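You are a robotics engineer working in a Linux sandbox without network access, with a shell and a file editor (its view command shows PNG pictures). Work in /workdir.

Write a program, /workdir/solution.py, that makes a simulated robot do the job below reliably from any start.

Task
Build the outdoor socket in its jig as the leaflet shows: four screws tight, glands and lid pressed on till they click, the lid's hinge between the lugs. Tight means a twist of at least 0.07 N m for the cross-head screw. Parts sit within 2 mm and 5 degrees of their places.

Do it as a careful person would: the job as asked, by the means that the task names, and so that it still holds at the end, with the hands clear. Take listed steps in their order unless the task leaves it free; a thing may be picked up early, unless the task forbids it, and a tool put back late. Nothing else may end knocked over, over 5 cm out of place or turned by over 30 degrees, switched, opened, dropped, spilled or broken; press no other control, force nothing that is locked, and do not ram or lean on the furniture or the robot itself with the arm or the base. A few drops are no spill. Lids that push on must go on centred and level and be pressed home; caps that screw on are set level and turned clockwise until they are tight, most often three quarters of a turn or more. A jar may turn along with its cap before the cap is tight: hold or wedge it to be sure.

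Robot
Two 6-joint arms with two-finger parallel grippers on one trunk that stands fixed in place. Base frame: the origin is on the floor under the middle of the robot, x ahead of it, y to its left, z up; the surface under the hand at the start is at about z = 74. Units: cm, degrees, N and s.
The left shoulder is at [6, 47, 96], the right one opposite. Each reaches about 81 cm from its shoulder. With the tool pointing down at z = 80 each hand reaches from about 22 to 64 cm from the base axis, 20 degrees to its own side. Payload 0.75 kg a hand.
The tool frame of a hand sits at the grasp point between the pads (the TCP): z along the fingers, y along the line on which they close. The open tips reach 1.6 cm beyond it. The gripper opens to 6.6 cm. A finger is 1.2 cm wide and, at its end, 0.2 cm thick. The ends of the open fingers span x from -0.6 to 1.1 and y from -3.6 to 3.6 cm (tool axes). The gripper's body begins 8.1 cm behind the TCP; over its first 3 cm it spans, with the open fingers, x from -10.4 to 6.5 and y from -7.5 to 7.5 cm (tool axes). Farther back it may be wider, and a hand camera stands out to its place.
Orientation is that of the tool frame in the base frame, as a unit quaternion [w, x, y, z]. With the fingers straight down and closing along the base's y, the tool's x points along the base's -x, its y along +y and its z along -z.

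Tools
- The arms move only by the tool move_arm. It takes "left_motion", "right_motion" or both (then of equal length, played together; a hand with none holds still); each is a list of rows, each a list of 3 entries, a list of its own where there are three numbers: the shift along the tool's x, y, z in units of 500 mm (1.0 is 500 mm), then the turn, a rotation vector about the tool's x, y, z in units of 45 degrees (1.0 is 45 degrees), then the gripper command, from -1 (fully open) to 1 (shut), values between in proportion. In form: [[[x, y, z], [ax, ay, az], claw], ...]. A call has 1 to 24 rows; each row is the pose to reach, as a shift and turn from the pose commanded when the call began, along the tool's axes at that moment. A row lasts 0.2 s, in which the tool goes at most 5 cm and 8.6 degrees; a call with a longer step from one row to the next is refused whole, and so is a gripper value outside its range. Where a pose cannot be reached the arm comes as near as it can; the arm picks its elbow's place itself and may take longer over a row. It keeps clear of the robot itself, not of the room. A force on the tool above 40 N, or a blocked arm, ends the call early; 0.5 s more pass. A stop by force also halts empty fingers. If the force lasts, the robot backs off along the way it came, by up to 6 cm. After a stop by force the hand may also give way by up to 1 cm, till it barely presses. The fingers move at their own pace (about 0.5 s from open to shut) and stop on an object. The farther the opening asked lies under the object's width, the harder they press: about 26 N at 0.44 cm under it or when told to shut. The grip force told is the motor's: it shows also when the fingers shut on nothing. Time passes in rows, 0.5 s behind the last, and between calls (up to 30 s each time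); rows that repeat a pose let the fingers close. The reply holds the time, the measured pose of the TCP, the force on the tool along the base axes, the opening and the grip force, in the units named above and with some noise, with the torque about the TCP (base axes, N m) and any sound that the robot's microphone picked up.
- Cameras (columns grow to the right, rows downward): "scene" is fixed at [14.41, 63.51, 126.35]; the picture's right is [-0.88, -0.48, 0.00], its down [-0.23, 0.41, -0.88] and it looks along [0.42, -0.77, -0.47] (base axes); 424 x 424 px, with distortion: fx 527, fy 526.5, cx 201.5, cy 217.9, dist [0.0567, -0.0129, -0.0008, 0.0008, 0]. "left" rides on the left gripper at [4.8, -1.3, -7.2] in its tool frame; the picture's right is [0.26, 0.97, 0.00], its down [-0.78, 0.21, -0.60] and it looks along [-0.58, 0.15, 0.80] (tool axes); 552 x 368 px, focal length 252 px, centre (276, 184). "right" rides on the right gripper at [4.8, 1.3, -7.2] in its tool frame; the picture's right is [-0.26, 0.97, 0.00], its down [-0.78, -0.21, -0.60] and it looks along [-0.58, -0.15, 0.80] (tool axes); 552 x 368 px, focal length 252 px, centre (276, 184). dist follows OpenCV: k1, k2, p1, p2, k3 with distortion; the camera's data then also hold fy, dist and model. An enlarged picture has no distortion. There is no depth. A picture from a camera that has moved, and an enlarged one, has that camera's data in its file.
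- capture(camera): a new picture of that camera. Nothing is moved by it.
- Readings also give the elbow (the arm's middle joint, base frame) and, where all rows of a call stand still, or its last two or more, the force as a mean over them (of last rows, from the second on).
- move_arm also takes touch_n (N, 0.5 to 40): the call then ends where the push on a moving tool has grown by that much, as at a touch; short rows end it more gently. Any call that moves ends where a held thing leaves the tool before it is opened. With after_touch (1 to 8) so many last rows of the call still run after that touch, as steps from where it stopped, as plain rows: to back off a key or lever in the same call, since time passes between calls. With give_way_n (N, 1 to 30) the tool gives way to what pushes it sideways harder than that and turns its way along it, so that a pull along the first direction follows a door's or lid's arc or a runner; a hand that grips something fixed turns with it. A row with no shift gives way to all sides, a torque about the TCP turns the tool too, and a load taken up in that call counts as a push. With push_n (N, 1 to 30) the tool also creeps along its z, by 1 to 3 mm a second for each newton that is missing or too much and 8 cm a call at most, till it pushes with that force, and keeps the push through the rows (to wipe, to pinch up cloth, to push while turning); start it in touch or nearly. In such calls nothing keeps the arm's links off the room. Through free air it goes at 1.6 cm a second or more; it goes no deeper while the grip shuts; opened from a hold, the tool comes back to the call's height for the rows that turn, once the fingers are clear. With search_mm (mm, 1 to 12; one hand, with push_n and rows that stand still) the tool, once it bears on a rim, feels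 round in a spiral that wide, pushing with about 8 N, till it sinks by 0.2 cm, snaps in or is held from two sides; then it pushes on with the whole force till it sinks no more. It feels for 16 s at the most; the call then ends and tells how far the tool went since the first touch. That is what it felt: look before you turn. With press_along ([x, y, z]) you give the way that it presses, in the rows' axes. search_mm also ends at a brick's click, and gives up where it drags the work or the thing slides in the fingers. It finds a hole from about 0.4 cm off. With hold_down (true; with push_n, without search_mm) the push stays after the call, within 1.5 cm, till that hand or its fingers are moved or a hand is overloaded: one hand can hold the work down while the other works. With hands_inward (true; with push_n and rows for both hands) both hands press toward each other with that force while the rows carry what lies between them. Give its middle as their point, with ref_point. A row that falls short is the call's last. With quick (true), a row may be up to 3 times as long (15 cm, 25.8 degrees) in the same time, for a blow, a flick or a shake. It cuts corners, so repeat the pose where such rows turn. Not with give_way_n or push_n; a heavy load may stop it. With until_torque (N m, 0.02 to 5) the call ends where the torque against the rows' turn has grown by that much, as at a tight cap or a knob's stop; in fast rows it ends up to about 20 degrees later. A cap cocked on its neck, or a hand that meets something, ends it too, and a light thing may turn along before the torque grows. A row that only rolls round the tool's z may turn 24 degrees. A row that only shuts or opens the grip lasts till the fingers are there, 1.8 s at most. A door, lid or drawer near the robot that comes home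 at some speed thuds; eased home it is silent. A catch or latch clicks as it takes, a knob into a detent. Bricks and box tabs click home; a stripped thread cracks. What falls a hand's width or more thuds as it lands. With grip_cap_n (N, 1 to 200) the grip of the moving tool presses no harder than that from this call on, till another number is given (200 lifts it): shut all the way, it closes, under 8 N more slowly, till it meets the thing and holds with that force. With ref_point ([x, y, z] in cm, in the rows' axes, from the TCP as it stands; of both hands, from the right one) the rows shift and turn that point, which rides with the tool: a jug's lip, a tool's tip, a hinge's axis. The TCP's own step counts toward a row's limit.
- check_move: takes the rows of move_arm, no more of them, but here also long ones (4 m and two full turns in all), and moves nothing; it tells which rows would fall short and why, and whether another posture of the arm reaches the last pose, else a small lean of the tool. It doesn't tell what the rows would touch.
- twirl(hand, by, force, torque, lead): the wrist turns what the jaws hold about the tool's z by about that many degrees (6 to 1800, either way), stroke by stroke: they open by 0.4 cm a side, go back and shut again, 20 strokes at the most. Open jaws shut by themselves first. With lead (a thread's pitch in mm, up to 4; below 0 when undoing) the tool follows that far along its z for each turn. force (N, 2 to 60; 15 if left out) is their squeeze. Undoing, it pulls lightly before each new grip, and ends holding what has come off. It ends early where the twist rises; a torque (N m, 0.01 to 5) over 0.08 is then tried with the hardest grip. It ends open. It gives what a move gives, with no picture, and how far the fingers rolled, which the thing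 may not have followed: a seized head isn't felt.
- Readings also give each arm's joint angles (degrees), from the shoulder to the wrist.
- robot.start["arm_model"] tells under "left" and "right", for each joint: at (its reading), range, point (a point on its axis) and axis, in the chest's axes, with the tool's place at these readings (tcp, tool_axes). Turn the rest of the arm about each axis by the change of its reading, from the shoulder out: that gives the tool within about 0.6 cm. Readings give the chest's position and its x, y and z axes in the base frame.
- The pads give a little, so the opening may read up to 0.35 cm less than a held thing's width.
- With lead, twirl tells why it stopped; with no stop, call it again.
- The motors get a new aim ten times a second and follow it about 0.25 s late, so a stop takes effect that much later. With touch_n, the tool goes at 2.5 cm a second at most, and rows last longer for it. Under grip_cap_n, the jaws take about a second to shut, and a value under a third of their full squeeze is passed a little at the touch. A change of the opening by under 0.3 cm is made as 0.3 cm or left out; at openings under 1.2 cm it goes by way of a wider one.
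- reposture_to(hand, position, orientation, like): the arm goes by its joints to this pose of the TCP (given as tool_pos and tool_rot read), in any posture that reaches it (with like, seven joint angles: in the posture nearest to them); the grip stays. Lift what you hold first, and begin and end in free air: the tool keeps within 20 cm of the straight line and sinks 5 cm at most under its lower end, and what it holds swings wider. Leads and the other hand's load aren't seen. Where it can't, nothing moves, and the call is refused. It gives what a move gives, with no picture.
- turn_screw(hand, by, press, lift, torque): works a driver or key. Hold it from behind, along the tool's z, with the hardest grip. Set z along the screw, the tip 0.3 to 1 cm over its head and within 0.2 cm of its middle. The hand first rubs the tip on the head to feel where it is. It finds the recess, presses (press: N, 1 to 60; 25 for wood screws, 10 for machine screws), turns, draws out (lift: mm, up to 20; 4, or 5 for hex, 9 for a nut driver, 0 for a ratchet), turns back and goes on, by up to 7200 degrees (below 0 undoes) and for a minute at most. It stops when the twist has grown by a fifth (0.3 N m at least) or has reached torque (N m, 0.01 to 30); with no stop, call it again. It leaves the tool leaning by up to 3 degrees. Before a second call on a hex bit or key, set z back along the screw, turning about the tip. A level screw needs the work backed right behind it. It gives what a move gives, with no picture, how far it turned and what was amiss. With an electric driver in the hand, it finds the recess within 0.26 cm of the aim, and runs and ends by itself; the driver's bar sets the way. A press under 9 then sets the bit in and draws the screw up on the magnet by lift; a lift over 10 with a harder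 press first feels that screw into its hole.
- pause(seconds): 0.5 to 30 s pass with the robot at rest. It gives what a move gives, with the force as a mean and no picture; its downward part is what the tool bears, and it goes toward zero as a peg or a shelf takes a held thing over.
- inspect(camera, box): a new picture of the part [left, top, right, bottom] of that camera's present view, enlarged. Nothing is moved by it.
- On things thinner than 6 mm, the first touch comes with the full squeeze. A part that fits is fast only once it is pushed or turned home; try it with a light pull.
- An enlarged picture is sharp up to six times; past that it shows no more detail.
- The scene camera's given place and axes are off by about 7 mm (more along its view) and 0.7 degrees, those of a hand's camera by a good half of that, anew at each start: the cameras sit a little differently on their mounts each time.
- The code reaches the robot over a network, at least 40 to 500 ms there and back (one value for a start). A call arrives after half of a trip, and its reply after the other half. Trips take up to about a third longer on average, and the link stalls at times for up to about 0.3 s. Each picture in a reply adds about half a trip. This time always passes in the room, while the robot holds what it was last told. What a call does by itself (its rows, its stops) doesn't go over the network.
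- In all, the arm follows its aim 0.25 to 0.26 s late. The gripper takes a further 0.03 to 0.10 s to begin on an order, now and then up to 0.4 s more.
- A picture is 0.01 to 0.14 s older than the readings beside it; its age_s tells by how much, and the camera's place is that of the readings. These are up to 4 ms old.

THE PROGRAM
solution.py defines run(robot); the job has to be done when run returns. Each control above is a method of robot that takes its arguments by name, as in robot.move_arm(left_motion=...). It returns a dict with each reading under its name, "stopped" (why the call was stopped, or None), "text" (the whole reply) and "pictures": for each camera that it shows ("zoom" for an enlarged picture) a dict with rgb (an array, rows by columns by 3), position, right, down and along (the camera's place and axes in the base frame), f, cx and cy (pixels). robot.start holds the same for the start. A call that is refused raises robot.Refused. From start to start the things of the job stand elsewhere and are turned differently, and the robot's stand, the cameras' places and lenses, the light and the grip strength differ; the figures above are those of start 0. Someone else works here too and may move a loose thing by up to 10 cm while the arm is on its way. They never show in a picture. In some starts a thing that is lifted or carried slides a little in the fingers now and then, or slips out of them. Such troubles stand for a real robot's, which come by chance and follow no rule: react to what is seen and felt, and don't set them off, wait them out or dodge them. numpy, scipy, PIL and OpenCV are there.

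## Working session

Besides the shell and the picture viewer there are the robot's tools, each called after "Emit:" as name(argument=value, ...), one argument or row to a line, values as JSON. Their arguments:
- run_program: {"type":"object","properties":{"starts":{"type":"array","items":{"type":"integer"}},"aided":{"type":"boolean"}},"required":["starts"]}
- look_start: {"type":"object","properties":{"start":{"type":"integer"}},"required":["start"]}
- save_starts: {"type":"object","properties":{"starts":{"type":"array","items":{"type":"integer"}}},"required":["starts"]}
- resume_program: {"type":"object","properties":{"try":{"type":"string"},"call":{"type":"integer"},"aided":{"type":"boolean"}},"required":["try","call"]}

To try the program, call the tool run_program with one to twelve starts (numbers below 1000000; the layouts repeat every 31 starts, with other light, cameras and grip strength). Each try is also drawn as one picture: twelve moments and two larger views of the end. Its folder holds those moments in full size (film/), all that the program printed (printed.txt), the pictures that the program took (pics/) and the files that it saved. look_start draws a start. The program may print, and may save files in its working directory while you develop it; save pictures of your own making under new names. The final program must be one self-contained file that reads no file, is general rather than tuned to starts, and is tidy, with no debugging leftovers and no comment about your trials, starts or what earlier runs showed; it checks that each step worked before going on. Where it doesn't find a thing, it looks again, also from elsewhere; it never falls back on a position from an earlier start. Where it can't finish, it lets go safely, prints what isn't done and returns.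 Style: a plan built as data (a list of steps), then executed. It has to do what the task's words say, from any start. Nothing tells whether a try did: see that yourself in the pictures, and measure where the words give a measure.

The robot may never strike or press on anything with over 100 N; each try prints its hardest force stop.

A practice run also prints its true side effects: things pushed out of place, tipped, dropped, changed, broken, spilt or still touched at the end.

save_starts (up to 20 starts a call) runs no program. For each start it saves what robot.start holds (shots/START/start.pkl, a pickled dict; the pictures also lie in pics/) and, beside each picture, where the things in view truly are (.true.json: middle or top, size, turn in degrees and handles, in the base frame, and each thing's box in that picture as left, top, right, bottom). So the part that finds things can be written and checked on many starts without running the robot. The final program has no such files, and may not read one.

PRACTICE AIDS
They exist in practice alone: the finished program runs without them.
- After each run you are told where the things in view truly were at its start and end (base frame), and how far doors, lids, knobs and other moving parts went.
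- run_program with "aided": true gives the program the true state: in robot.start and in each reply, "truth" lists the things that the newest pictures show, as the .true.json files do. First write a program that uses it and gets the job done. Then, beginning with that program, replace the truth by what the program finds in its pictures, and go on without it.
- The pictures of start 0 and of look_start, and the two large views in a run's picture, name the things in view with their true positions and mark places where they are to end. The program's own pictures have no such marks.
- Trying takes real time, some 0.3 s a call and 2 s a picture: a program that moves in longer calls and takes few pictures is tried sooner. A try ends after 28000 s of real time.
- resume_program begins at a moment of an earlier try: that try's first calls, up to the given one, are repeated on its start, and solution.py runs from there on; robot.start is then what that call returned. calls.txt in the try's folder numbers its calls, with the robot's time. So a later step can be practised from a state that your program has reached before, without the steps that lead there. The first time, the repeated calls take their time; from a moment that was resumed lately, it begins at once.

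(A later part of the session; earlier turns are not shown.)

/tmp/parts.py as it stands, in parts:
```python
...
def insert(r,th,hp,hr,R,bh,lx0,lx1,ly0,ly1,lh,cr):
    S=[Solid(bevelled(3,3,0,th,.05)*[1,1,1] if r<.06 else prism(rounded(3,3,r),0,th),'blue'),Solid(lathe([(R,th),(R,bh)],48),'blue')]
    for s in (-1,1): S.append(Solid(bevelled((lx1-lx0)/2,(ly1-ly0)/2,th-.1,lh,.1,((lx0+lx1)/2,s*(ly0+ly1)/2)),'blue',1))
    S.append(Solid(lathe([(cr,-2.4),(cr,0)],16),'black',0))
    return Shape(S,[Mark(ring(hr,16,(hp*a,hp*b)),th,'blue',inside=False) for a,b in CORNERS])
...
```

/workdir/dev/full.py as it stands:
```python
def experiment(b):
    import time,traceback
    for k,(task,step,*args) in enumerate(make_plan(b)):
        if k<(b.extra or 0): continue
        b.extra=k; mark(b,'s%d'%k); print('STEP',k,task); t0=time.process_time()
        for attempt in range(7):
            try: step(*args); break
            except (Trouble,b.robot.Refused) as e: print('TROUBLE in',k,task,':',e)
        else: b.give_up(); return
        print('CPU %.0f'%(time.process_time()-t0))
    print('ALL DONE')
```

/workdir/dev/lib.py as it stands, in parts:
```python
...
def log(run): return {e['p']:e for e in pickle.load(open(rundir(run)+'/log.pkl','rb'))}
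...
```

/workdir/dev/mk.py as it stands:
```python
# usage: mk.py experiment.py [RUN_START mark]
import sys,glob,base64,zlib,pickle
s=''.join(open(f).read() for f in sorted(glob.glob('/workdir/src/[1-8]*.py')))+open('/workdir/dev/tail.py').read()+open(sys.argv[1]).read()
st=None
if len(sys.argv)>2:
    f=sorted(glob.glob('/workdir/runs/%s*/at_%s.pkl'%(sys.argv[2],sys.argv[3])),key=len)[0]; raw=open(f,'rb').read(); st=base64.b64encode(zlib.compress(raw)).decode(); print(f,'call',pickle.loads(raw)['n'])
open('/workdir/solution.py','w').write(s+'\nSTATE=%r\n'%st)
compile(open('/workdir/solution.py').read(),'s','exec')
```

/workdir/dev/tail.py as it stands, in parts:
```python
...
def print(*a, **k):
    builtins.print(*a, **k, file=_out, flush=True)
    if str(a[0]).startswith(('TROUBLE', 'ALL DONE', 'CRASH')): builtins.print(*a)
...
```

```bash
cd /workdir; export OMP_NUM_THREADS=1 OPENBLAS_NUM_THREADS=1; grep -n -A4 "def zoom" dev/lib.py | cut -c1-200; python3 dev/clean.py; python3 dev/mk.py dev/full.py; awk "/^STEP 6 /,/^STEP 7 /" runs/076_start268/dev.txt | grep -v "chi \|feel\|settle\|jaws\|line up\|MARK\|doubt\|wriggle" | cut -c1-170 | head -40; python3 - <<'E'
import sys; sys.path.insert(0,'dev')
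from lib import *
L=log('076_start268'); last=None
for p in sorted(L):
    for t in L[p]['truth']:
        if 'insert' in t['name'] and L[p]['n']<420:
            s=str((t['centre'],t['yaw'],t['tilt']))
            if s!=last: print(p,L[p]['n'],s)
            last=s
E
```

```text
58:def zoom(run,p):
59-    f=[f for f in sorted(glob.glob(rundir(run)+'/pics/*_zoom.png'),key=lambda f:int(f.split('/')[-1].split('_')[0])) if '/000_' not in f]
60-    n=pickle.load(open(rundir(run)+'/at_end.pkl','rb')).get('pics') or max(log(run))
61-    f=f[len(f)-n+p-1]
62-    d=json.load(open(f[:-3]+'json')); d['rgb']=cv2.imread(f)[...,::-1].copy(); return Picture(d)
attrs never read set()
globals never read []
2558 lines; over 120: 0 prints 3
STEP 6 press in the left gland
[287] plan ('left gland', (False,), 'left', 53, array([ 0.08, -0.1 ,  0.72]), 'F', array([50.68, -1.99]), 143, array([-0. , -0.8, -0.6]), True)
  [296 p77] l sees stand 0.79 n417 reach 1.9 d [0.24 0.1  0.03] [-0.1 -0.3 -0.2]
  [297 p78] l sees left gland 0.94 n240 reach 1.2 d [-0.02  0.01  0.  ] [1.4 1.3 0.3]
  [299 p79] l sees left gland 0.94 n308 reach 0.9 d [-0.01  0.    0.03] [ 0.2 -0.3 -0. ]
  [301 p80] l sees left gland 0.94 n304 reach 0.9 d [0.03 0.01 0.02] [ 0.3  0.1 -0.1]
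  [303 p81] l sees left gland 0.94 n313 reach 0.9 d [-0.02 -0.05  0.03] [0.2 0.  0. ]
  [310 p82] l sees left gland 0.88 n310 reach 0.3 d [ 0.04 -0.01 -0.04] [ 0.3 -2.2 -0.6]
[310] pick (True, 2.12, array([ 0.03,  0.01, -0.1 ,  0.57, -2.11, -0.52]))
  [314 p83] l sees jig 0.63 n1038 reach 0.7 d [ 0.19  0.29 -0.14] [-0.3 -0.3  0.8]
  [317 p84] l sees left gland 0.45 n293 reach 0.2 d [-0.01 -0.07 -0.  ] [-0.3 -0.1 -0.7]
  [317 p84] l sees left gland 0.45 n293 reach 0.8 d [-0.01 -0.07 -0.  ] [-0.5 -0.4 -0.9]
  [318 p85] l sees jig 0.62 n609 reach 0.2 d [-0.03 -0.03  0.05] [ 0.4 -0.  -0.5]
  [325 p86] l sees left gland 0.48 n297 reach 0.2 d [-0.   -0.05  0.  ] [-0.4 -0.3 -0.3]
  [325 p86] l sees left gland 0.47 n301 reach 0.8 d [ 0.02 -0.24 -0.01] [ 1.2 -1.5 -1.3]
  [326 p87] l sees jig 0.63 n619 reach 0.1 d [-0.01  0.05 -0.02] [ 0.5  0.  -0.4]
   press 10 [-0.04 -0.04  0.03] [-0.1 12.7 -1.1]
  [334]  heard: snap
   press 14 [-0.09 -0.12  0.07] [ 2.4 13.2 -3.2]
CPU 7
STEP 7 lay the gasket on the box
4 14 ([55.5, 6.8, 76.2], 149.0, 0)
86 325 ([55.8, 7.3, 76.2], 147.0, 0)
88 344 ([56.2, 8.9, 76.2], 152.0, 0)
```

Emit:
run_program(
  starts=[266,261,213,272,273,274,275,276,277,278],
  aided=true,
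)

```text
start 266: the program ran to its end; ended at 1414 s after 898 calls; force stops 0; side effects: none; picture: runs/077_start266/film.png
truly, at the start (base frame, cm): large socket box middle [41.2, 9.0, 76.5], turned 131.0 degrees; terminal strip middle [38.4, -3.5, 74.7], turned 76.0 degrees; large gasket middle [44.5, 32.6, 75.4], turned -95.0 degrees; large socket insert middle [36.5, -11.1, 76.2], turned 169.0 degrees; large cable gland middle [45.9, -25.0, 75.5], turned 96.0 degrees; large cable gland middle [46.6, -32.2, 75.5], turned 96.0 degrees; cross-head screw middle [41.6, -23.6, 75.2], turned 96.0 degrees; cross-head screw middle [41.9, -27.2, 75.2], turned 96.0 degrees; large socket lid middle [46.6, 22.0, 74.6], turned 105.0 degrees; electric cross screwdriver middle [60.5, -20.8, 89.9], turned -88.0 degrees; screw stand middle [44.3, -28.9, 74.6], turned -84.0 degrees; way bar (green end pushed in: it drives in; red: o middle [60.0, -20.8, 84.8], slid to 0.5 (shut -0.5, open 0.5); cross screwdriver middle [60.8, -29.1, 84.1], turned -88.0 degrees; electric cross screwdriver shaft middle [60.5, -20.8, 79.5], turned to -0.0 degrees (shut 0.0, open 360.0); tool block middle [60.7, -25.0, 77.5], turned -88.0 degrees; gasket rest middle [44.5, 32.6, 74.6], turned -95.0 degrees
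truly, at the end (base frame, cm): large socket box middle [50.4, -5.0, 77.9], turned 90.0 degrees; terminal strip middle [50.4, -5.0, 76.4], turned 0.0 degrees; large socket insert middle [50.6, -5.0, 79.9], turned -90.0 degrees; large cable gland middle [50.5, -1.7, 77.3], turned 0.0 degrees; large cable gland middle [50.4, -8.2, 77.3], turned 0.0 degrees; cross-head screw middle [52.7, -2.7, 80.4], turned -166.0 degrees; cross-head screw middle [52.7, -7.3, 80.4], turned -120.0 degrees; cross-head screw middle [48.2, -2.7, 80.4], turned 157.0 degrees; cross-head screw middle [48.1, -7.2, 80.4], turned 161.0 degrees; large socket lid middle [50.4, -5.0, 81.6], turned -89.0 degrees; screw stand middle [44.3, -28.7, 74.6], turned -86.0 degrees; spring clip middle [45.4, 43.4, 77.7], turned -90.0 degrees; gasket rest middle [44.5, 32.7, 74.6], turned -95.0 degrees; electric cross screwdriver middle [60.6, -20.4, 89.9], turned -88.0 degrees; spring clip middle [45.4, 47.8, 77.7], turned -90.0 degrees; cross screwdriver middle [60.8, -29.1, 84.1], turned -88.0 degrees
truly, parts that move: way bar (green end pushed in: it drives in; red: o slides from -5 (shut) to 5 (open) mm: 5 at the start, 5 to 5 on the way, 5 at the end; electric cross screwdriver shaft turns from 0 (shut) to 360 (open) degrees: -0 at the start, -9569.8 to 1 on the way, -9568.6 at the end
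ALL DONE

start 261: the program ran to its end; ended at 1603 s after 1015 calls; force stops 0; side effects: none; picture: runs/077_start261/film.png
truly, at the start (base frame, cm): large socket box middle [50.4, 9.2, 76.5], turned -70.0 degrees; terminal strip middle [34.0, 29.6, 74.7], turned -116.0 degrees; large gasket middle [39.8, 19.0, 75.4], turned -82.0 degrees; large socket insert middle [38.8, 6.7, 76.2], turned 143.0 degrees; large cable gland middle [47.0, -19.9, 75.5], turned 86.0 degrees; large cable gland middle [46.5, -27.0, 75.5], turned 86.0 degrees; cross-head screw middle [42.9, -17.8, 75.2], turned 86.0 degrees; large socket lid middle [62.4, 15.6, 74.6], turned 136.0 degrees; gasket rest middle [39.8, 19.0, 74.6], turned -82.0 degrees; electric cross screwdriver middle [61.2, -19.1, 89.9], turned -90.0 degrees; way bar (green end pushed in: it drives in; red: o middle [60.7, -19.1, 84.8], slid to 0.5 (shut -0.5, open 0.5); screw stand middle [44.7, -23.4, 74.6], turned -94.0 degrees; spring clip middle [45.4, 43.4, 77.7], turned -90.0 degrees; terminal cover middle [55.9, 39.5, 75.0], turned -90.0 degrees; cross screwdriver middle [61.3, -27.4, 84.1], turned -90.0 degrees
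truly, at the end (base frame, cm): large socket box middle [50.4, -5.0, 77.9], turned 90.0 degrees; terminal strip middle [50.4, -5.0, 76.4], turned 179.0 degrees; large gasket middle [50.4, -5.0, 80.5], turned 0.0 degrees; large socket insert middle [50.5, -5.0, 79.9], turned -90.0 degrees; large cable gland middle [50.5, -1.7, 77.3], turned 0.0 degrees; large cable gland middle [50.4, -8.3, 77.3], turned 0.0 degrees; cross-head screw middle [52.7, -2.7, 80.4], turned 160.0 degrees; cross-head screw middle [52.7, -7.3, 80.4], turned -110.0 degrees; cross-head screw middle [48.2, -2.7, 80.4], turned 168.0 degrees; cross-head screw middle [48.1, -7.3, 80.4], turned -170.0 degrees; large socket lid middle [50.4, -5.0, 81.6], turned -90.0 degrees; gasket rest middle [39.8, 19.1, 74.6], turned -83.0 degrees; spring clip middle [45.4, 43.4, 77.7], turned -90.0 degrees; screw stand middle [44.7, -23.2, 74.6], turned -95.0 degrees; spring clip middle [45.4, 47.8, 77.7], turned -90.0 degrees; electric cross screwdriver middle [61.3, -18.9, 89.9], turned -90.0 degrees
truly, parts that move: way bar (green end pushed in: it drives in; red: o slides from -5 (shut) to 5 (open) mm: 5 at the start, 5 to 5 on the way, 5 at the end; electric cross screwdriver shaft turns from 0 (shut) to 360 (open) degrees: -0 at the start, -9468.1 to -0 on the way, -9468.1 at the end
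ALL DONE

start 213: the program ran to its end; ended at 2812 s after 1465 calls; force stops 0; side effects: none; picture: runs/077_start213/film.png
truly, at the start (base frame, cm): large socket box middle [33.8, 13.8, 76.5], turned 65.0 degrees; terminal strip middle [62.8, -10.8, 74.7], turned 36.0 degrees; large gasket middle [59.6, 31.1, 75.4], turned -99.0 degrees; large socket insert middle [39.4, -3.4, 76.2], turned -38.0 degrees; large cable gland middle [44.3, -20.1, 75.5], turned 86.0 degrees; large cable gland middle [43.8, -27.3, 75.5], turned 86.0 degrees; cross-head screw middle [40.3, -18.0, 75.2], turned 86.0 degrees; cross-head screw middle [40.0, -21.6, 75.2], turned 86.0 degrees; cross-head screw middle [39.7, -25.2, 75.2], turned 86.0 degrees; cross-head screw middle [39.5, -28.8, 75.2], turned 86.0 degrees; large socket lid middle [46.9, 17.9, 74.6], turned 146.0 degrees; electric cross screwdriver middle [58.8, -20.9, 89.9], turned -74.0 degrees; way bar (green end pushed in: it drives in; red: o middle [58.4, -21.0, 84.8], slid to 0.5 (shut -0.5, open 0.5); screw stand middle [42.0, -23.6, 74.6], turned -94.0 degrees; cross screwdriver middle [61.2, -28.9, 84.1], turned -74.0 degrees; electric cross screwdriver shaft middle [58.9, -20.9, 79.5], turned to -0.0 degrees (shut 0.0, open 360.0)
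truly, at the end (base frame, cm): large socket box middle [50.4, -5.1, 77.9], turned 90.0 degrees; large gasket middle [50.4, -5.0, 80.5], turned -180.0 degrees; large socket insert middle [50.6, -5.0, 79.9], turned -90.0 degrees; large cable gland middle [50.4, -1.8, 77.3], turned 0.0 degrees; large cable gland middle [50.4, -8.3, 77.3], turned 0.0 degrees; cross-head screw middle [52.7, -2.8, 80.4], turned -166.0 degrees; cross-head screw middle [52.7, -7.3, 80.4], turned -178.0 degrees; cross-head screw middle [48.1, -2.8, 80.4], turned 144.0 degrees; cross-head screw middle [48.1, -7.3, 80.4], turned 61.0 degrees; large socket lid middle [50.4, -5.0, 81.6], turned -90.0 degrees; screw stand middle [42.0, -23.5, 74.6], turned -95.0 degrees; spring clip middle [45.4, 43.4, 77.7], turned -90.0 degrees; electric cross screwdriver middle [59.2, -20.6, 89.9], turned -83.0 degrees; spring clip middle [45.4, 47.8, 77.7], turned -90.0 degrees; way bar (green end pushed in: it drives in; red: o middle [58.6, -20.8, 84.9], slid to 0.5 (shut -0.5, open 0.5); cross screwdriver middle [61.3, -28.9, 84.1], turned -74.0 degrees
truly, parts that move: way bar (green end pushed in: it drives in; red: o slides from -5 (shut) to 5 (open) mm: 5 at the start, 5 to 5 on the way, 5 at the end; electric cross screwdriver shaft turns from 0 (shut) to 360 (open) degrees: -0 at the start, -10138.9 to 1 on the way, -10138.9 at the end
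TROUBLE in 10 stand screw 2 in its hole : screw 2 does not go into its hole
TROUBLE in 10 stand screw 2 in its hole : screw 2 does not go into its hole
TROUBLE in 10 stand screw 2 in its hole : screw 2 does not go into its hole
TROUBLE in 10 stand screw 2 in its hole : screw 2 does not go into its hole
ALL DONE

start 272: the program ran to its end; ended at 2019 s after 1124 calls; force stops 0; side effects: none; picture: runs/077_start272/film.png
truly, at the start (base frame, cm): large socket box middle [46.6, 11.9, 76.5], turned -10.0 degrees; terminal strip middle [35.6, 23.0, 74.7], turned 101.0 degrees; large gasket middle [50.1, 31.1, 75.4], turned -114.0 degrees; large socket insert middle [39.1, 1.5, 76.2], turned -15.0 degrees; large cable gland middle [46.9, -26.5, 75.5], turned 66.0 degrees; large cable gland middle [44.0, -33.1, 75.5], turned 66.0 degrees; cross-head screw middle [43.8, -23.1, 75.2], turned 66.0 degrees; cross-head screw middle [42.4, -26.4, 75.2], turned 66.0 degrees; cross-head screw middle [40.9, -29.7, 75.2], turned 66.0 degrees; cross-head screw middle [39.4, -33.0, 75.2], turned 66.0 degrees; large socket lid middle [56.2, 14.8, 74.6], turned -116.0 degrees; electric cross screwdriver middle [58.3, -21.3, 89.9], turned -91.0 degrees; way bar (green end pushed in: it drives in; red: o middle [57.8, -21.3, 84.8], slid to 0.5 (shut -0.5, open 0.5); screw stand middle [43.6, -29.0, 74.6], turned -114.0 degrees; cross screwdriver middle [58.2, -29.7, 84.1], turned -91.0 degrees; electric cross screwdriver shaft middle [58.3, -21.3, 79.5], turned to -0.0 degrees (shut 0.0, open 360.0)
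truly, at the end (base frame, cm): large socket box middle [50.5, -5.0, 77.9], turned -90.0 degrees; terminal strip middle [50.4, -4.9, 76.4], turned 0.0 degrees; large gasket middle [50.5, -4.9, 80.5], turned -180.0 degrees; large socket insert middle [50.5, -5.0, 79.9], turned -90.0 degrees; large cable gland middle [50.5, -1.7, 77.3], turned 0.0 degrees; large cable gland middle [50.5, -8.2, 77.3], turned 178.0 degrees; cross-head screw middle [52.7, -2.7, 80.4], turned 173.0 degrees; cross-head screw middle [52.7, -7.3, 80.4], turned -138.0 degrees; cross-head screw middle [48.2, -2.7, 80.4], turned 124.0 degrees; cross-head screw middle [48.2, -7.3, 80.4], turned 125.0 degrees; large socket lid middle [50.4, -5.0, 81.6], turned -90.0 degrees; screw stand middle [43.7, -28.8, 74.6], turned -116.0 degrees; spring clip middle [45.4, 43.4, 77.7], turned -90.0 degrees; electric cross screwdriver middle [58.5, -21.4, 89.9], turned -91.0 degrees; cross screwdriver middle [58.1, -29.7, 84.1], turned -91.0 degrees; spring clip middle [45.4, 47.8, 77.7], turned -90.0 degrees
truly, parts that move: way bar (green end pushed in: it drives in; red: o slides from -5 (shut) to 5 (open) mm: 5 at the start, 5 to 5 on the way, 5 at the end; electric cross screwdriver shaft turns from 0 (shut) to 360 (open) degrees: -0 at the start, -9512.7 to 2.7 on the way, -9509.4 at the end
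TROUBLE in 7 lay the gasket on the box : the gasket slipped out of the fingers
ALL DONE

start 273: the program ran to its end; ended at 1892 s after 1155 calls; force stops 0; side effects: none; picture: runs/077_start273/film.png
truly, at the start (base frame, cm): large socket box middle [51.8, 8.9, 76.5], turned -174.0 degrees; terminal strip middle [60.3, 31.5, 74.7], turned 93.0 degrees; large gasket middle [44.5, 21.1, 75.4], turned -106.0 degrees; large socket insert middle [41.5, -3.8, 76.2], turned -93.0 degrees; large cable gland middle [49.1, -19.0, 75.5], turned 74.0 degrees; large cable gland middle [47.0, -26.0, 75.5], turned 74.0 degrees; cross-head screw middle [45.5, -16.1, 75.2], turned 74.0 degrees; cross-head screw middle [44.5, -19.6, 75.2], turned 74.0 degrees; cross-head screw middle [43.5, -23.0, 75.2], turned 74.0 degrees; cross-head screw middle [42.5, -26.5, 75.2], turned 74.0 degrees; large socket lid middle [63.4, 8.3, 74.6], turned 158.0 degrees; screw stand middle [46.1, -22.0, 74.6], turned -106.0 degrees; electric cross screwdriver middle [62.5, -26.0, 89.9], turned -91.0 degrees; gasket rest middle [44.5, 21.1, 74.6], turned -106.0 degrees; way bar (green end pushed in: it drives in; red: o middle [62.0, -26.0, 84.8], slid to 0.5 (shut -0.5, open 0.5); cross screwdriver middle [62.5, -34.3, 84.1], turned -91.0 degrees
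truly, at the end (base frame, cm): large socket box middle [55.5, -5.1, 77.9], turned -90.0 degrees; terminal strip middle [55.5, -5.1, 76.4], turned 180.0 degrees; large gasket middle [55.5, -5.1, 80.5], turned -180.0 degrees; large socket insert middle [55.6, -5.1, 79.9], turned -90.0 degrees; large cable gland middle [55.5, -1.8, 77.3], turned 0.0 degrees; large cable gland middle [55.5, -8.3, 77.3], turned 180.0 degrees; cross-head screw middle [57.7, -2.8, 80.4], turned -50.0 degrees; cross-head screw middle [57.7, -7.3, 80.4], turned -134.0 degrees; cross-head screw middle [53.2, -2.8, 80.4], turned -64.0 degrees; cross-head screw middle [53.2, -7.3, 80.4], turned 179.0 degrees; large socket lid middle [55.5, -5.0, 81.7], turned -90.0 degrees; gasket rest middle [44.4, 21.1, 74.6], turned -106.0 degrees; screw stand middle [46.0, -21.8, 74.6], turned -108.0 degrees; electric cross screwdriver middle [62.4, -25.9, 89.9], turned -90.0 degrees; spring clip middle [50.4, 43.4, 77.7], turned -90.0 degrees; cross screwdriver middle [62.4, -34.3, 84.1], turned -89.0 degrees
truly, parts that move: way bar (green end pushed in: it drives in; red: o slides from -5 (shut) to 5 (open) mm: 5 at the start, 5 to 5 on the way, 5 at the end; electric cross screwdriver shaft turns from 0 (shut) to 360 (open) degrees: -0 at the start, -24010.3 to -0 on the way, -24008.6 at the end
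TROUBLE in 5 press in the right gland : the right gland slipped out of the fingers
TROUBLE in 11 stand screw 3 in its hole : the screw 3 slipped out of the fingers
TROUBLE in 14 drive screw 4 tight : screw 4 did not run in tight
ALL DONE

start 274: the program ran to its end; ended at 1655 s after 894 calls; force stops 0; side effects: none; picture: runs/077_start274/film.png
truly, at the start (base frame, cm): large socket box middle [38.6, 6.7, 76.5], turned -140.0 degrees; terminal strip middle [49.4, 5.5, 74.7], turned 113.0 degrees; large gasket middle [37.8, 28.8, 75.4], turned -76.0 degrees; large socket insert middle [41.8, -9.6, 76.2], turned 94.0 degrees; large cable gland middle [40.0, -22.8, 75.5], turned 121.0 degrees; large cable gland middle [43.8, -28.9, 75.5], turned 121.0 degrees; cross-head screw middle [35.5, -23.4, 75.2], turned 121.0 degrees; cross-head screw middle [37.4, -26.5, 75.2], turned 121.0 degrees; cross-head screw middle [39.2, -29.6, 75.2], turned 121.0 degrees; cross-head screw middle [41.1, -32.7, 75.2], turned 121.0 degrees; large socket lid middle [54.7, 20.7, 74.6], turned -95.0 degrees; electric cross screwdriver middle [59.9, -24.1, 89.9], turned -84.0 degrees; screw stand middle [40.2, -27.0, 74.6], turned -59.0 degrees; way bar (green end pushed in: it drives in; red: o middle [59.4, -24.1, 84.8], slid to 0.5 (shut -0.5, open 0.5); electric cross screwdriver shaft middle [60.0, -24.1, 79.5], turned to -0.0 degrees (shut 0.0, open 360.0); cross screwdriver middle [60.9, -32.4, 84.1], turned -84.0 degrees
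truly, at the end (base frame, cm): large socket box middle [50.3, -5.0, 77.9], turned -90.0 degrees; terminal strip middle [50.3, -5.1, 76.4], turned 0.0 degrees; large gasket middle [50.4, -5.0, 80.5], turned 180.0 degrees; large socket insert middle [50.5, -5.0, 79.9], turned -90.0 degrees; large cable gland middle [50.3, -1.8, 77.3], turned 0.0 degrees; large cable gland middle [50.3, -8.3, 77.3], turned 0.0 degrees; cross-head screw middle [52.6, -2.8, 80.4], turned -175.0 degrees; cross-head screw middle [52.6, -7.3, 80.4], turned 118.0 degrees; cross-head screw middle [48.1, -2.8, 80.4], turned 73.0 degrees; cross-head screw middle [48.1, -7.3, 80.4], turned 126.0 degrees; large socket lid middle [50.4, -5.0, 81.6], turned -89.0 degrees; gasket rest middle [37.8, 28.9, 74.6], turned -76.0 degrees; screw stand middle [40.0, -27.0, 74.6], turned -57.0 degrees; spring clip middle [45.4, 43.4, 77.7], turned -90.0 degrees; electric cross screwdriver middle [59.8, -23.9, 89.9], turned -88.0 degrees; spring clip middle [45.4, 47.8, 77.7], turned -90.0 degrees
truly, parts that move: way bar (green end pushed in: it drives in; red: o slides from -5 (shut) to 5 (open) mm: 5 at the start, 5 to 5 on the way, 5 at the end; electric cross screwdriver shaft turns from 0 (shut) to 360 (open) degrees: -0 at the start, -9473.5 to -0 on the way, -9472.6 at the end
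TROUBLE in 4 lay the terminal strip into its pocket : the jig does not show
ALL DONE

start 275: the program ran to its end; ended at 1725 s after 1046 calls; force stops 0; side effects: none; picture: runs/077_start275/film.png
truly, at the start (base frame, cm): large socket box middle [33.8, 13.8, 76.5], turned 65.0 degrees; terminal strip middle [62.8, -10.8, 74.7], turned 36.0 degrees; large gasket middle [59.6, 31.1, 75.4], turned -99.0 degrees; large socket insert middle [39.4, -3.4, 76.2], turned -38.0 degrees; large cable gland middle [44.3, -20.1, 75.5], turned 86.0 degrees; large cable gland middle [43.8, -27.3, 75.5], turned 86.0 degrees; cross-head screw middle [40.3, -18.0, 75.2], turned 86.0 degrees; large socket lid middle [46.9, 17.9, 74.6], turned 146.0 degrees; electric cross screwdriver middle [58.8, -20.9, 89.9], turned -74.0 degrees; screw stand middle [42.0, -23.6, 74.6], turned -94.0 degrees; way bar (green end pushed in: it drives in; red: o middle [58.4, -21.0, 84.8], slid to 0.5 (shut -0.5, open 0.5); cross screwdriver middle [61.2, -28.9, 84.1], turned -74.0 degrees; electric cross screwdriver shaft middle [58.9, -20.9, 79.5], turned to -0.0 degrees (shut 0.0, open 360.0); spring clip middle [45.4, 43.4, 77.7], turned -90.0 degrees; tool block middle [60.1, -24.9, 77.5], turned -74.0 degrees; gasket rest middle [59.6, 31.1, 74.6], turned -99.0 degrees
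truly, at the end (base frame, cm): large socket box middle [50.4, -5.0, 77.9], turned 90.0 degrees; large gasket middle [50.4, -5.0, 80.5], turned 180.0 degrees; large socket insert middle [50.5, -5.0, 79.9], turned -90.0 degrees; large cable gland middle [50.4, -1.7, 77.3], turned 0.0 degrees; large cable gland middle [50.4, -8.3, 77.3], turned 0.0 degrees; cross-head screw middle [52.7, -2.7, 80.4], turned -174.0 degrees; cross-head screw middle [52.7, -7.3, 80.4], turned -127.0 degrees; cross-head screw middle [48.1, -2.7, 80.4], turned 149.0 degrees; cross-head screw middle [48.1, -7.3, 80.4], turned 73.0 degrees; large socket lid middle [50.4, -5.0, 81.6], turned -89.0 degrees; screw stand middle [42.0, -23.4, 74.6], turned -95.0 degrees; spring clip middle [45.4, 43.4, 77.7], turned -90.0 degrees; electric cross screwdriver middle [59.4, -20.7, 89.9], turned -72.0 degrees; spring clip middle [45.4, 47.8, 77.7], turned -90.0 degrees; cross screwdriver middle [61.3, -28.8, 84.1], turned -75.0 degrees; way bar (green end pushed in: it drives in; red: o middle [58.8, -20.9, 84.9], slid to 0.5 (shut -0.5, open 0.5)
truly, parts that move: way bar (green end pushed in: it drives in; red: o slides from -5 (shut) to 5 (open) mm: 5 at the start, 5 to 5 on the way, 5 at the end; electric cross screwdriver shaft turns from 0 (shut) to 360 (open) degrees: -0 at the start, -22154.4 to -0 on the way, -22154.4 at the end
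TROUBLE in 14 drive screw 4 tight : screw 4 did not run in tight
ALL DONE

start 276: the program ran to its end; ended at 1670 s after 966 calls; force stops 0; side effects: none; picture: runs/077_start276/film.png
truly, at the start (base frame, cm): large socket box middle [37.1, 14.7, 76.5], turned 170.0 degrees; terminal strip middle [49.7, 19.9, 74.7], turned -126.0 degrees; large gasket middle [51.6, 31.0, 75.4], turned -114.0 degrees; large socket insert middle [62.2, 7.6, 76.2], turned 164.0 degrees; large cable gland middle [54.9, -20.3, 75.5], turned 93.0 degrees; large cable gland middle [55.3, -27.5, 75.5], turned 93.0 degrees; cross-head screw middle [50.6, -18.8, 75.2], turned 93.0 degrees; cross-head screw middle [50.8, -22.4, 75.2], turned 93.0 degrees; cross-head screw middle [51.0, -26.0, 75.2], turned 93.0 degrees; cross-head screw middle [51.2, -29.6, 75.2], turned 93.0 degrees; large socket lid middle [66.5, 21.0, 74.6], turned -119.0 degrees; electric cross screwdriver middle [65.9, -22.8, 89.9], turned -93.0 degrees; screw stand middle [53.1, -24.2, 74.6], turned -87.0 degrees; way bar (green end pushed in: it drives in; red: o middle [65.5, -22.8, 84.8], slid to 0.5 (shut -0.5, open 0.5); cross screwdriver middle [65.6, -31.2, 84.1], turned -93.0 degrees; tool block middle [65.8, -27.1, 77.5], turned -93.0 degrees
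truly, at the end (base frame, cm): large socket box middle [55.4, -5.0, 77.9], turned 90.0 degrees; terminal strip middle [55.4, -5.1, 76.4], turned 0.0 degrees; large gasket middle [55.4, -5.1, 80.5], turned 90.0 degrees; large socket insert middle [55.5, -5.1, 79.9], turned -90.0 degrees; large cable gland middle [55.4, -1.8, 77.3], turned 0.0 degrees; large cable gland middle [55.4, -8.3, 77.3], turned 0.0 degrees; cross-head screw middle [57.7, -2.8, 80.4], turned -64.0 degrees; cross-head screw middle [57.7, -7.3, 80.4], turned -75.0 degrees; cross-head screw middle [53.1, -2.8, 80.4], turned -133.0 degrees; cross-head screw middle [53.1, -7.3, 80.4], turned -45.0 degrees; large socket lid middle [55.4, -5.1, 81.6], turned -90.0 degrees; spring clip middle [50.4, 43.4, 77.7], turned -90.0 degrees; gasket rest middle [51.5, 30.9, 74.6], turned -114.0 degrees; spring clip middle [50.4, 47.8, 77.7], turned -90.0 degrees; screw stand middle [53.4, -24.1, 74.6], turned -87.0 degrees; electric cross screwdriver middle [66.0, -22.7, 89.9], turned -78.0 degrees
truly, parts that move: way bar (green end pushed in: it drives in; red: o slides from -5 (shut) to 5 (open) mm: 5 at the start, 5 to 5 on the way, 5 at the end; electric cross screwdriver shaft turns from 0 (shut) to 360 (open) degrees: -0 at the start, -9756.7 to -0 on the way, -9756.7 at the end
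TROUBLE in 4 lay the terminal strip into its pocket : the terminal strip slipped out of the fingers
TROUBLE in 16 drive screw 3 tight : screw 3 did not run in tight
ALL DONE

start 277: the program ran to its end; ended at 1761 s after 1095 calls; force stops 0; side effects: none; picture: runs/077_start277/film.png
truly, at the start (base frame, cm): large socket box middle [42.3, 18.9, 76.5], turned 1.0 degrees; terminal strip middle [60.9, -3.9, 74.7], turned -3.0 degrees; large gasket middle [54.2, 32.1, 75.4], turned -59.0 degrees; large socket insert middle [35.6, 4.5, 76.2], turned -38.0 degrees; large cable gland middle [41.2, -20.1, 75.5], turned 115.0 degrees; large cable gland middle [44.2, -26.7, 75.5], turned 115.0 degrees; cross-head screw middle [36.6, -20.2, 75.2], turned 115.0 degrees; cross-head screw middle [38.1, -23.5, 75.2], turned 115.0 degrees; cross-head screw middle [39.7, -26.8, 75.2], turned 115.0 degrees; cross-head screw middle [41.2, -30.0, 75.2], turned 115.0 degrees; large socket lid middle [62.0, 17.1, 74.6], turned -56.0 degrees; screw stand middle [40.9, -24.3, 74.6], turned -65.0 degrees; electric cross screwdriver middle [59.7, -25.7, 89.9], turned -70.0 degrees; way bar (green end pushed in: it drives in; red: o middle [59.2, -25.9, 84.8], slid to 0.5 (shut -0.5, open 0.5); electric cross screwdriver shaft middle [59.7, -25.7, 79.5], turned to -0.0 degrees (shut 0.0, open 360.0); cross screwdriver middle [62.6, -33.5, 84.1], turned -70.0 degrees
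truly, at the end (base frame, cm): large socket box middle [50.4, -5.0, 77.9], turned -90.0 degrees; terminal strip middle [50.4, -5.1, 76.4], turned 0.0 degrees; large gasket middle [50.4, -5.0, 80.5], turned -90.0 degrees; large socket insert middle [50.5, -5.1, 79.9], turned -90.0 degrees; large cable gland middle [50.4, -1.8, 77.3], turned 0.0 degrees; large cable gland middle [50.4, -8.3, 77.3], turned 0.0 degrees; cross-head screw middle [52.7, -2.8, 80.4], turned 169.0 degrees; cross-head screw middle [52.7, -7.3, 80.4], turned -123.0 degrees; cross-head screw middle [48.1, -2.8, 80.4], turned 160.0 degrees; cross-head screw middle [48.1, -7.3, 80.4], turned 172.0 degrees; large socket lid middle [50.4, -5.1, 81.6], turned -89.0 degrees; screw stand middle [40.9, -24.2, 74.6], turned -67.0 degrees; spring clip middle [45.4, 43.4, 77.7], turned -90.0 degrees; electric cross screwdriver middle [59.7, -25.7, 89.9], turned -84.0 degrees; spring clip middle [45.4, 47.8, 77.7], turned -90.0 degrees; way bar (green end pushed in: it drives in; red: o middle [59.2, -25.8, 84.9], slid to 0.5 (shut -0.5, open 0.5)
truly, parts that move: way bar (green end pushed in: it drives in; red: o slides from -5 (shut) to 5 (open) mm: 5 at the start, 5 to 5 on the way, 5 at the end; electric cross screwdriver shaft turns from 0 (shut) to 360 (open) degrees: -0 at the start, -9514 to 1 on the way, -9514 at the end
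ALL DONE

start 278: the program ran to its end; ended at 1696 s after 892 calls; force stops 6, the hardest at 50 N; side effects: none; picture: runs/077_start278/film.png
truly, at the start (base frame, cm): large socket box middle [30.3, -2.8, 76.5], turned -103.0 degrees; terminal strip middle [61.5, 0.8, 74.7], turned 167.0 degrees; large gasket middle [41.3, 5.2, 75.4], turned -93.0 degrees; large socket insert middle [36.4, -12.7, 76.2], turned -8.0 degrees; large cable gland middle [42.4, -28.9, 75.5], turned 58.0 degrees; large cable gland middle [38.5, -35.0, 75.5], turned 58.0 degrees; cross-head screw middle [39.8, -25.2, 75.2], turned 58.0 degrees; large socket lid middle [54.4, 10.0, 74.6], turned -97.0 degrees; electric cross screwdriver middle [60.6, -30.7, 89.9], turned -88.0 degrees; cross screwdriver middle [61.0, -39.1, 84.1], turned -88.0 degrees; way bar (green end pushed in: it drives in; red: o middle [60.1, -30.7, 84.8], slid to 0.5 (shut -0.5, open 0.5); tool block middle [60.8, -34.9, 77.5], turned -88.0 degrees; screw stand middle [38.7, -31.0, 74.6], turned -122.0 degrees; gasket rest middle [41.3, 5.2, 74.6], turned -93.0 degrees
truly, at the end (base frame, cm): large socket box middle [40.5, -19.7, 77.3], turned 106.0 degrees; terminal strip middle [40.3, -19.9, 75.9], turned 14.0 degrees; large gasket middle [40.7, -19.3, 79.9], turned 107.0 degrees; large socket insert middle [40.6, -19.3, 79.3], turned 107.0 degrees; large cable gland middle [41.3, -22.9, 77.2], turned 16.0 degrees; large cable gland middle [39.6, -16.7, 76.3], turned 7.0 degrees; cross-head screw middle [39.3, -21.9, 80.9], turned -174.0 degrees; cross-head screw middle [40.2, -14.6, 74.3], turned -99.0 degrees; cross-head screw middle [28.9, -3.3, 74.3], turned 26.0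 degrees; large socket lid middle [54.4, 10.0, 74.6], turned -97.0 degrees; screw stand middle [38.3, -31.3, 74.6], turned -123.0 degrees; spring clip middle [45.4, 33.4, 77.7], turned -90.0 degrees; spring clip middle [45.4, 37.8, 77.7], turned -90.0 degrees; electric cross screwdriver middle [60.8, -30.8, 89.9], turned -100.0 degrees; pillar thumb nut middle [45.4, 42.2, 76.7], turned 90.0 degrees; way bar (green end pushed in: it drives in; red: o middle [60.2, -30.7, 84.9], slid to 0.5 (shut -0.5, open 0.5)
truly, parts that move: way bar (green end pushed in: it drives in; red: o slides from -5 (shut) to 5 (open) mm: 5 at the start, 5 to 5 on the way, 5 at the end; electric cross screwdriver shaft turns from 0 (shut) to 360 (open) degrees: -0 at the start, -0 to 3.8 on the way, 2 at the end
TROUBLE in 12 stand screw 4 in its hole : screw 4 does not go into its hole
TROUBLE in 12 stand screw 4 in its hole : the right arm was stopped: stopped in row 6 (right hand): the force on the tool passed its limit at 49 N (the readings are from after the stop); the commanded pose is now the measured one
TROUBLE in 12 stand screw 4 in its hole : the right arm was stopped on its way: stopped in row 18 (right hand): the force on the tool passed its limit at 50 N (the readings are from after the stop); the commanded pose is now the measured one
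TROUBLE in 12 stand screw 4 in its hole : the right arm was stopped on its way: stopped in row 6 (right hand): the force on the tool passed its limit at 48 N (the readings are from after the stop); the commanded pose is now the measured one
TROUBLE in 12 stand screw 4 in its hole : the right arm was stopped on its way: stopped in row 8 (right hand): the force on the tool passed its limit at 40 N (the readings are from after the stop); the commanded pose is now the measured one
TROUBLE in 12 stand screw 4 in its hole : the right arm was stopped on its way: stopped in row 4 (right hand): the force on the tool passed its limit at 47 N (the readings are from after the stop); the commanded pose is now the measured one
TROUBLE in 12 stand screw 4 in its hole : the right arm was stopped on its way: stopped in row 4 (right hand): the force on the tool passed its limit at 43 N (the readings are from after the stop); the commanded pose is now the measured one
```

```bash
cd /workdir; export OMP_NUM_THREADS=1 OPENBLAS_NUM_THREADS=1; awk "/^STEP 12 /,/^STEP 13 /" runs/077_start278/dev.txt | grep -v "chi \|jaws\|MARK\|doubt\|review" | awk '!(/sees screw 4/ && $7<0.6 && /reach 0.2 /)' | cut -c1-150 | head -110
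```

```text
STEP 12 stand screw 4 in its hole
[632] plan ('screw 4', (False,), 'right', 8, array([ 0. ,  0. , -0.4]), 'n', array([ 48.47, -17.12]), -165, array([ 0.1 ,  0.1 , -0.99]), True)
  [638 p179] r sees stand 0.92 n199 reach 1.3 d [0.1  0.02 0.13] [ 0.2  0.1 -0.1]
  [639 p180] r sees screw 4 0.90 n154 reach 0.7 d [-0.05  0.04 -0.03] [ 0.   0.1 -0.1]
  [641 p181] r sees screw 4 0.67 n177 reach 0.4 d [ 0.   -0.02 -0.01] [ 0. -0. -0.]
  [643 p182] r sees screw 4 0.68 n181 reach 0.4 d [-0.02  0.02  0.02] [ 0. -0.  0.]
[646] settle (array([-0.  ,  0.09,  0.04]), array([ 0.06, -0.02,  0.16]))
  [650 p183] r sees screw 4 0.93 n159 reach 0.3 d [0.02 0.01 0.01] [-2.3 -0.2  0.1]
[650] pick (True, 0.79, array([ 0.02,  0.02, -0.03, -1.91, -1.41, -0.04]))
  [654 p184] r sees jig 0.62 n838 reach 0.3 d [-0.03  0.02  0.01] [-0.2  0.3  0.1]
  [655 p185] r sees screw hole 0.97 n41 reach 0.3 d [ 0.03 -0.01  0.02] [ 0. -0.  0.]
  [656 p186] r sees screw 4 0.86 n160 reach 0.2 d [-0.02 -0.01  0.02] [0.  0.1 0. ]
  [657 p187] r sees screw hole 0.96 n37 reach 0.1 d [0.03 0.01 0.01] [ 0.  0. -0.]
  line up [-0.3  -0.27  0.62] [-0.4  0.4  0.2]
[663] settle (array([-0.12,  0.13,  0.07]), array([-0.  , -0.09,  0.09]))
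  [664 p188] r sees screw 4 0.85 n157 reach 0.2 d [-0. -0.  0.] [-0.1 -0.2  0. ]
  [665 p189] r sees screw hole 0.86 n47 reach 0.2 d [-0.06 -0.   -0.04] [ 0.1  0.  -0. ]
  line up [-0.03  0.14  0.08] [-0.1 -0.3  0.1]
[669] settle (array([ 0.01, -0.  ,  0.1 ]), array([ 0.22,  0.08, -0.09]))
  [670 p190] r sees screw 4 0.85 n157 reach 0.2 d [-0.   -0.    0.01] [-0.1 -0.1  0.1]
  [671 p191] r sees screw hole 0.93 n45 reach 0.2 d [-0.01  0.01 -0.01] [ 0.  0. -0.]
  line up [ 0.02 -0.01  0.11] [ 0.1  0.  -0. ]
   feel left 1.36 short 1.44 [ 0.08 -0.01  1.44] [ 0.6  0.7 -0.6]
   feel left 1.11 short 1.22 [ 0.1  -0.01  1.22] [ 0.5  0.3 -0.7]
   feel left 0.86 short 1.18 [0.15 0.01 1.18] [-0.6 -0.   2.6]
   wriggle [-0.  0. -0.] [0. 0. 0.] [0.15 0.02 0.45] [-2.6 -2.4  7.6]
   wriggle [-0.  0. -0.] [-0.15 -0.02  0.  ] [0.25 0.16 0.44] [-0.3  0.   6.7]
   wriggle [ 0.14 -0.14  0.01] [-0.2  -0.09  0.  ] [0.26 0.17 0.44] [0.8 1.7 4.7]
   wriggle [ 0.14 -0.14  0.01] [-0.32 -0.34  0.  ] [ 0.03 -0.09  0.27] [3.  3.5 0.2]
   wriggle [-0.14  0.14 -0.01] [-0.11 -0.19  0.  ] [-0.15  0.11  0.17] [-1.7 -2.1  0.6]
   feel left 0.64 short 0.71 [-0.05  0.17  0.71] [-1.3 -1.   0.2]
   feel left 0.39 short 0.51 [0.09 0.22 0.51] [2.4 1.6 4.7]
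   wriggle [0. 0. 0.] [0. 0. 0.] [0.1  0.09 0.1 ] [-0.9 -0.2  5. ]
  [683 p192] r sees screw 4 0.75 n88 reach 0.2 d [-0.04 -0.01  0.09] [-3.7  1.2 -1.7]
  [683 p192] r sees screw 4 0.74 n89 reach 0.2 d [-0.09 -0.04  0.09] [-1.  -4.  -2.8]
  [683 p192] r sees screw 4 0.74 n89 reach 0.2 d [-0.03 -0.07 -0.02] [11.6  0.8  1.9]
  [683 p192] r sees screw 4 0.74 n89 reach 0.2 d [-0.09 -0.12  0.01] [18.1 -7.1  2.8]
  [683 p192] r sees screw 4 0.70 n65 reach 0.2 d [-0.01 -0.03 -0.01] [ 4.3  1.1 -1.6]
  [683 p192] r sees screw 4 0.67 n72 reach 0.2 d [ 0.   -0.05 -0.05] [13.6 -9.4 -1.1]
  swing 0.75 n88 ev 35 tilt 42
TROUBLE in 12 stand screw 4 in its hole : screw 4 does not go into its hole
  [688 p193] r sees screw 4 0.88 n153 reach 0.6 d [ 0.08  0.   -0.03] [ 0.1 -0.3  0.1]
  [692 p194] r sees screw 4 0.82 n33 reach 0.8 d [ 0.02 -0.24  0.8 ] [2.1 2.7 8.1]
   feel left 0.58 short 0.55 [ 0.15 -0.19  0.55] [0.1 0.  0.1]
   feel left 0.38 short 0.34 [ 0.11 -0.21  0.34] [-0.1  0.3  0.2]
   feel left 0.18 short 0.14 [ 0.18 -0.14  0.14] [0.6 0.4 0.1]
   feel left -0.02 short 0.02 [ 0.18 -0.17  0.02] [0.5 0.7 0.1]
   feel left -0.22 short -0.01 [ 0.21 -0.12 -0.01] [-0.4 -0.4  2.7]
   feel left -0.42 short -0.00 [ 0.24 -0.04 -0.  ] [-0.9 -1.6  5.9]
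  [703 p195] r sees screw 4 0.50 n136 reach 1.1 d [-0.04  0.   -0.14] [ 4.3  2.4 -0.8]
  [710 p197] r sees screw 4 0.41 n145 reach 1.3 d [ 0.7  -0.6   0.53] [ 0.2 -0.  -3. ]
  [710 p197] r sees screw 4 0.16 n145 reach 1.3 d [1.1  0.48 0.18] [0.7 2.1 0.1]
  [711 p198] r sees screw 4 0.59 n99 reach 1.3 d [1.25 0.39 0.12] [-0.3  1.9  3.1]
  [711 p198] r sees screw 4 0.40 n156 reach 1.3 d [-0.2  -0.91  0.51] [ 3.  -2.1 -5. ]
  [711 p198] r sees screw 4 0.68 n132 reach 1.3 d [1.07 0.53 0.24] [-0.8  5.6 -8.8]
  [711 p198] r sees screw 4 0.68 n63 reach 1.3 d [ 0.51 -1.96 -1.96] [-1.9  2.7  0.9]
  [712 p199] r sees screw 4 0.60 n101 reach 1.3 d [-0.16  0.52  0.02] [-1.9 -1.1  4. ]
  [712 p199] r sees screw 4 0.39 n82 reach 1.3 d [ 0.01 -0.23 -0.02] [ 0.1 -0.   2.6]
  [713 p200] r sees screw 4 0.54 n139 reach 1.3 d [-0.13 -0.66  0.51] [-0.6 -0.1 -3.7]
  [713 p200] r sees screw 4 0.29 n140 reach 1.3 d [-0.1  -0.66  0.3 ] [ 1.8 -4.9 11.8]
  [714 p201] r sees screw 4 0.73 n101 reach 1.3 d [-0.3  -0.37 -0.03] [-0.5  2.2  3.2]
  [714 p201] r sees screw 4 0.31 n151 reach 1.3 d [-0.04  0.32 -0.21] [ 0.2 -0.8 -1.4]
[714] plan ('screw 4', (False,), 'right', 0, array([-0.18, -0.16, -1.32]), 'F', array([35.  , -3.98]), 0, array([ 0.,  0., -1.]), False)
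  [718 p202] r sees screw 4 0.41 n83 reach 1.3 d [-0.53  0.24 -0.06] [-0.   0.3 -3.3]
  [719] STOPPED stopped in row 6 (right hand): the force on the tool passed its limit at 49 N (the readings are from after the stop); the commanded po
TROUBLE in 12 stand screw 4 in its hole : the right arm was stopped: stopped in row 6 (right hand): the force on the tool passed its limit at 49 N (th
[720] plan ('screw 4', (False,), 'right', 0, array([ 0.  , -0.04, -0.99]), 'F', array([35.  , -3.98]), 0, array([ 0.,  0., -1.]), False)
  [723] STOPPED stopped in row 18 (right hand): the force on the tool passed its limit at 50 N (the readings are from after the stop); the commanded p
TROUBLE in 12 stand screw 4 in its hole : the right arm was stopped on its way: stopped in row 18 (right hand): the force on the tool passed its limit
[724] plan ('screw 4', (False,), 'right', 0, array([ 0.  , -0.04, -0.99]), 'F', array([35.  , -3.98]), 0, array([ 0.,  0., -1.]), False)
  [727] STOPPED stopped in row 6 (right hand): the force on the tool passed its limit at 48 N (the readings are from after the stop); the commanded po
TROUBLE in 12 stand screw 4 in its hole : the right arm was stopped on its way: stopped in row 6 (right hand): the force on the tool passed its limit 
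[728] plan ('screw 4', (False,), 'right', 0, array([ 0.  , -0.04, -0.99]), 'F', array([35.  , -3.98]), 0, array([ 0.,  0., -1.]), False)
  [732 p203] r sees screw 4 0.19 n130 reach 1.3 d [-0.7   1.13  0.45] [-0.2 -0.5  1.8]
[732] pick (False, 3.56, None)
  [737 p204] r sees jig 0.40 n1335 reach 0.4 d [0.08 0.08 0.04] [-0.   0.2  0.1]
  [739 p206] r sees screw 4 0.60 n51 reach 1.3 d [-0.    0.21  0.01] [ 0.1 -0.2 -2.7]
  [739 p206] r sees screw 4 0.52 n80 reach 1.3 d [0.01 1.52 0.09] [ 0.6 -1.6  0.6]
  [739 p206] r sees screw 4 0.66 n59 reach 1.3 d [-0.88  0.95 -2.57] [ 9.4  2.  -1.7]
  [739 p206] r sees screw 4 0.56 n106 reach 1.3 d [-0.61  0.92  3.56] [ 8.5  2.3 -6.6]
  [740 p207] r sees screw 4 0.31 n115 reach 1.3 d [-0.03 -1.31 -0.46] [-3.8 -1.7  1.9]
  [740 p207] r sees screw 4 0.30 n147 reach 1.3 d [-0.66 -1.63  0.5 ] [-3.4  1.2  0.9]
  [741 p208] r sees screw 4 0.37 n93 reach 1.3 d [ 1.09 -0.53 -0.13] [ 0.1 -0.2  1.9]
  [741 p208] r sees screw 4 0.22 n83 reach 1.3 d [0.08 1.01 0.27] [-0.1  0.7 -1. ]
  [742 p209] r sees screw 4 0.31 n104 reach 1.3 d [-0.24 -0.32 -0.01] [-0.2 -0.1  2.4]
  [742 p209] r sees screw 4 0.20 n81 reach 1.3 d [ 0.14 -0.83  0.  ] [-0.  -0.  -1.6]
  [742 p209] r sees screw 4 0.34 n132 reach 1.3 d [ 0.62 -0.72  5.41] [-0.9 -1.4  5.5]
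  [742 p209] r sees screw 4 0.22 n119 reach 1.3 d [-0.02 -1.32  3.82] [ 3.5  2.8 -1.5]
  [743 p210] r sees screw 4 0.33 n93 reach 1.3 d [-0.21 -0.38 -0.06] [0.1 0.1 2. ]
  [743 p210] r sees screw 4 0.17 n76 reach 1.3 d [-0.26  0.16  0.04] [ 0.2 -0.1  2.9]
  [744 p211] r sees screw 4 0.53 n91 reach 1.3 d [0.74 0.67 0.22] [ 0.1 -0.4 -5.7]
  [744 p211] r sees screw 4 0.39 n83 reach 1.3 d [-0.26 -0.18 -0.07] [-0.4  0.2  4.3]
  [747 p212] r sees jig 0.35 n1447 reach 0.3 d [0.05 0.05 0.02] [ 0.1  0.2 -0.1]
  [749 p214] r sees screw 4 0.37 n139 reach 1.3 d [ 0.23  0.41 -0.13] [ 0.4  0.1 -0.3]
  [749 p214] r sees screw 4 0.28 n109 reach 1.3 d [ 1.57 -0.13 -0.08] [-0.2 -0.2  0.9]
  [749 p214] r sees screw 4 0.41 n141 reach 1.3 d [0.49 1.18 2.9 ] [ 9.6 -0.2  4.4]
  [749 p214] r sees screw 4 0.00 n0 reach 1.3 d [-0.94 -2.63 -5.95] [ 5.6 -1.9 -2.7]
  [750 p215] r sees screw 4 0.34 n97 reach 1.3 d [-0.22 -1.21 -0.18] [-0.1 -0.2 -0.1]
  [750 p215] r sees screw 4 0.33 n105 reach 1.3 d [-0.09 -1.06 -0.06] [-0.  -6.1 -0.9]
  [751 p216] r sees screw 4 0.40 n139 reach 1.3 d [-1.02  0.29 -0.06] [0.4 0.1 4.3]
  [751 p216] r sees screw 4 0.34 n104 reach 1.3 d [ 0.32  0.61 -0.13] [ 0.2 -0.5 -8.7]
  [751 p216] r sees screw 4 0.42 n113 reach 1.3 d [-1.31 -0.07  2.05] [16.5  5.5  6.6]
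  [751 p216] r sees screw 4 0.62 n183 reach 1.3 d [-0.03  1.57  5.36] [-7.1  3.2 -6.2]
  [752 p217] r sees screw 4 0.36 n126 reach 1.3 d [ 0.41 -0.1  -0.06] [-0.1  0.   2. ]
  [752 p217] r sees screw 4 0.33 n101 reach 1.3 d [-0.03 -1.67 -0.17] [ 0.2 -0.   2.4]
  [753 p218] r sees screw 4 0.43 n115 reach 1.3 d [-0.54 -0.16  0.15] [ 0.  -0.1  2. ]
  [753 p218] r sees screw 4 0.24 n84 reach 1.3 d [ 0.57 -1.15 -0.13] [-1.2 -2.2 -0.8]
  [754 p219] r sees screw 4 0.41 n133 reach 1.3 d [ 1.06  0.24 -0.02] [-0.2  0.3 -0.2]
  [754 p219] r sees screw 4 0.30 n106 reach 1.3 d [-0.29  0.03  0.02] [ 0.2 -0.1 -7.6]
  [758 p220] r sees jig 0.38 n1173 reach 0.3 d [-0.03  0.03  0.03] [0.  0.1 0. ]
```

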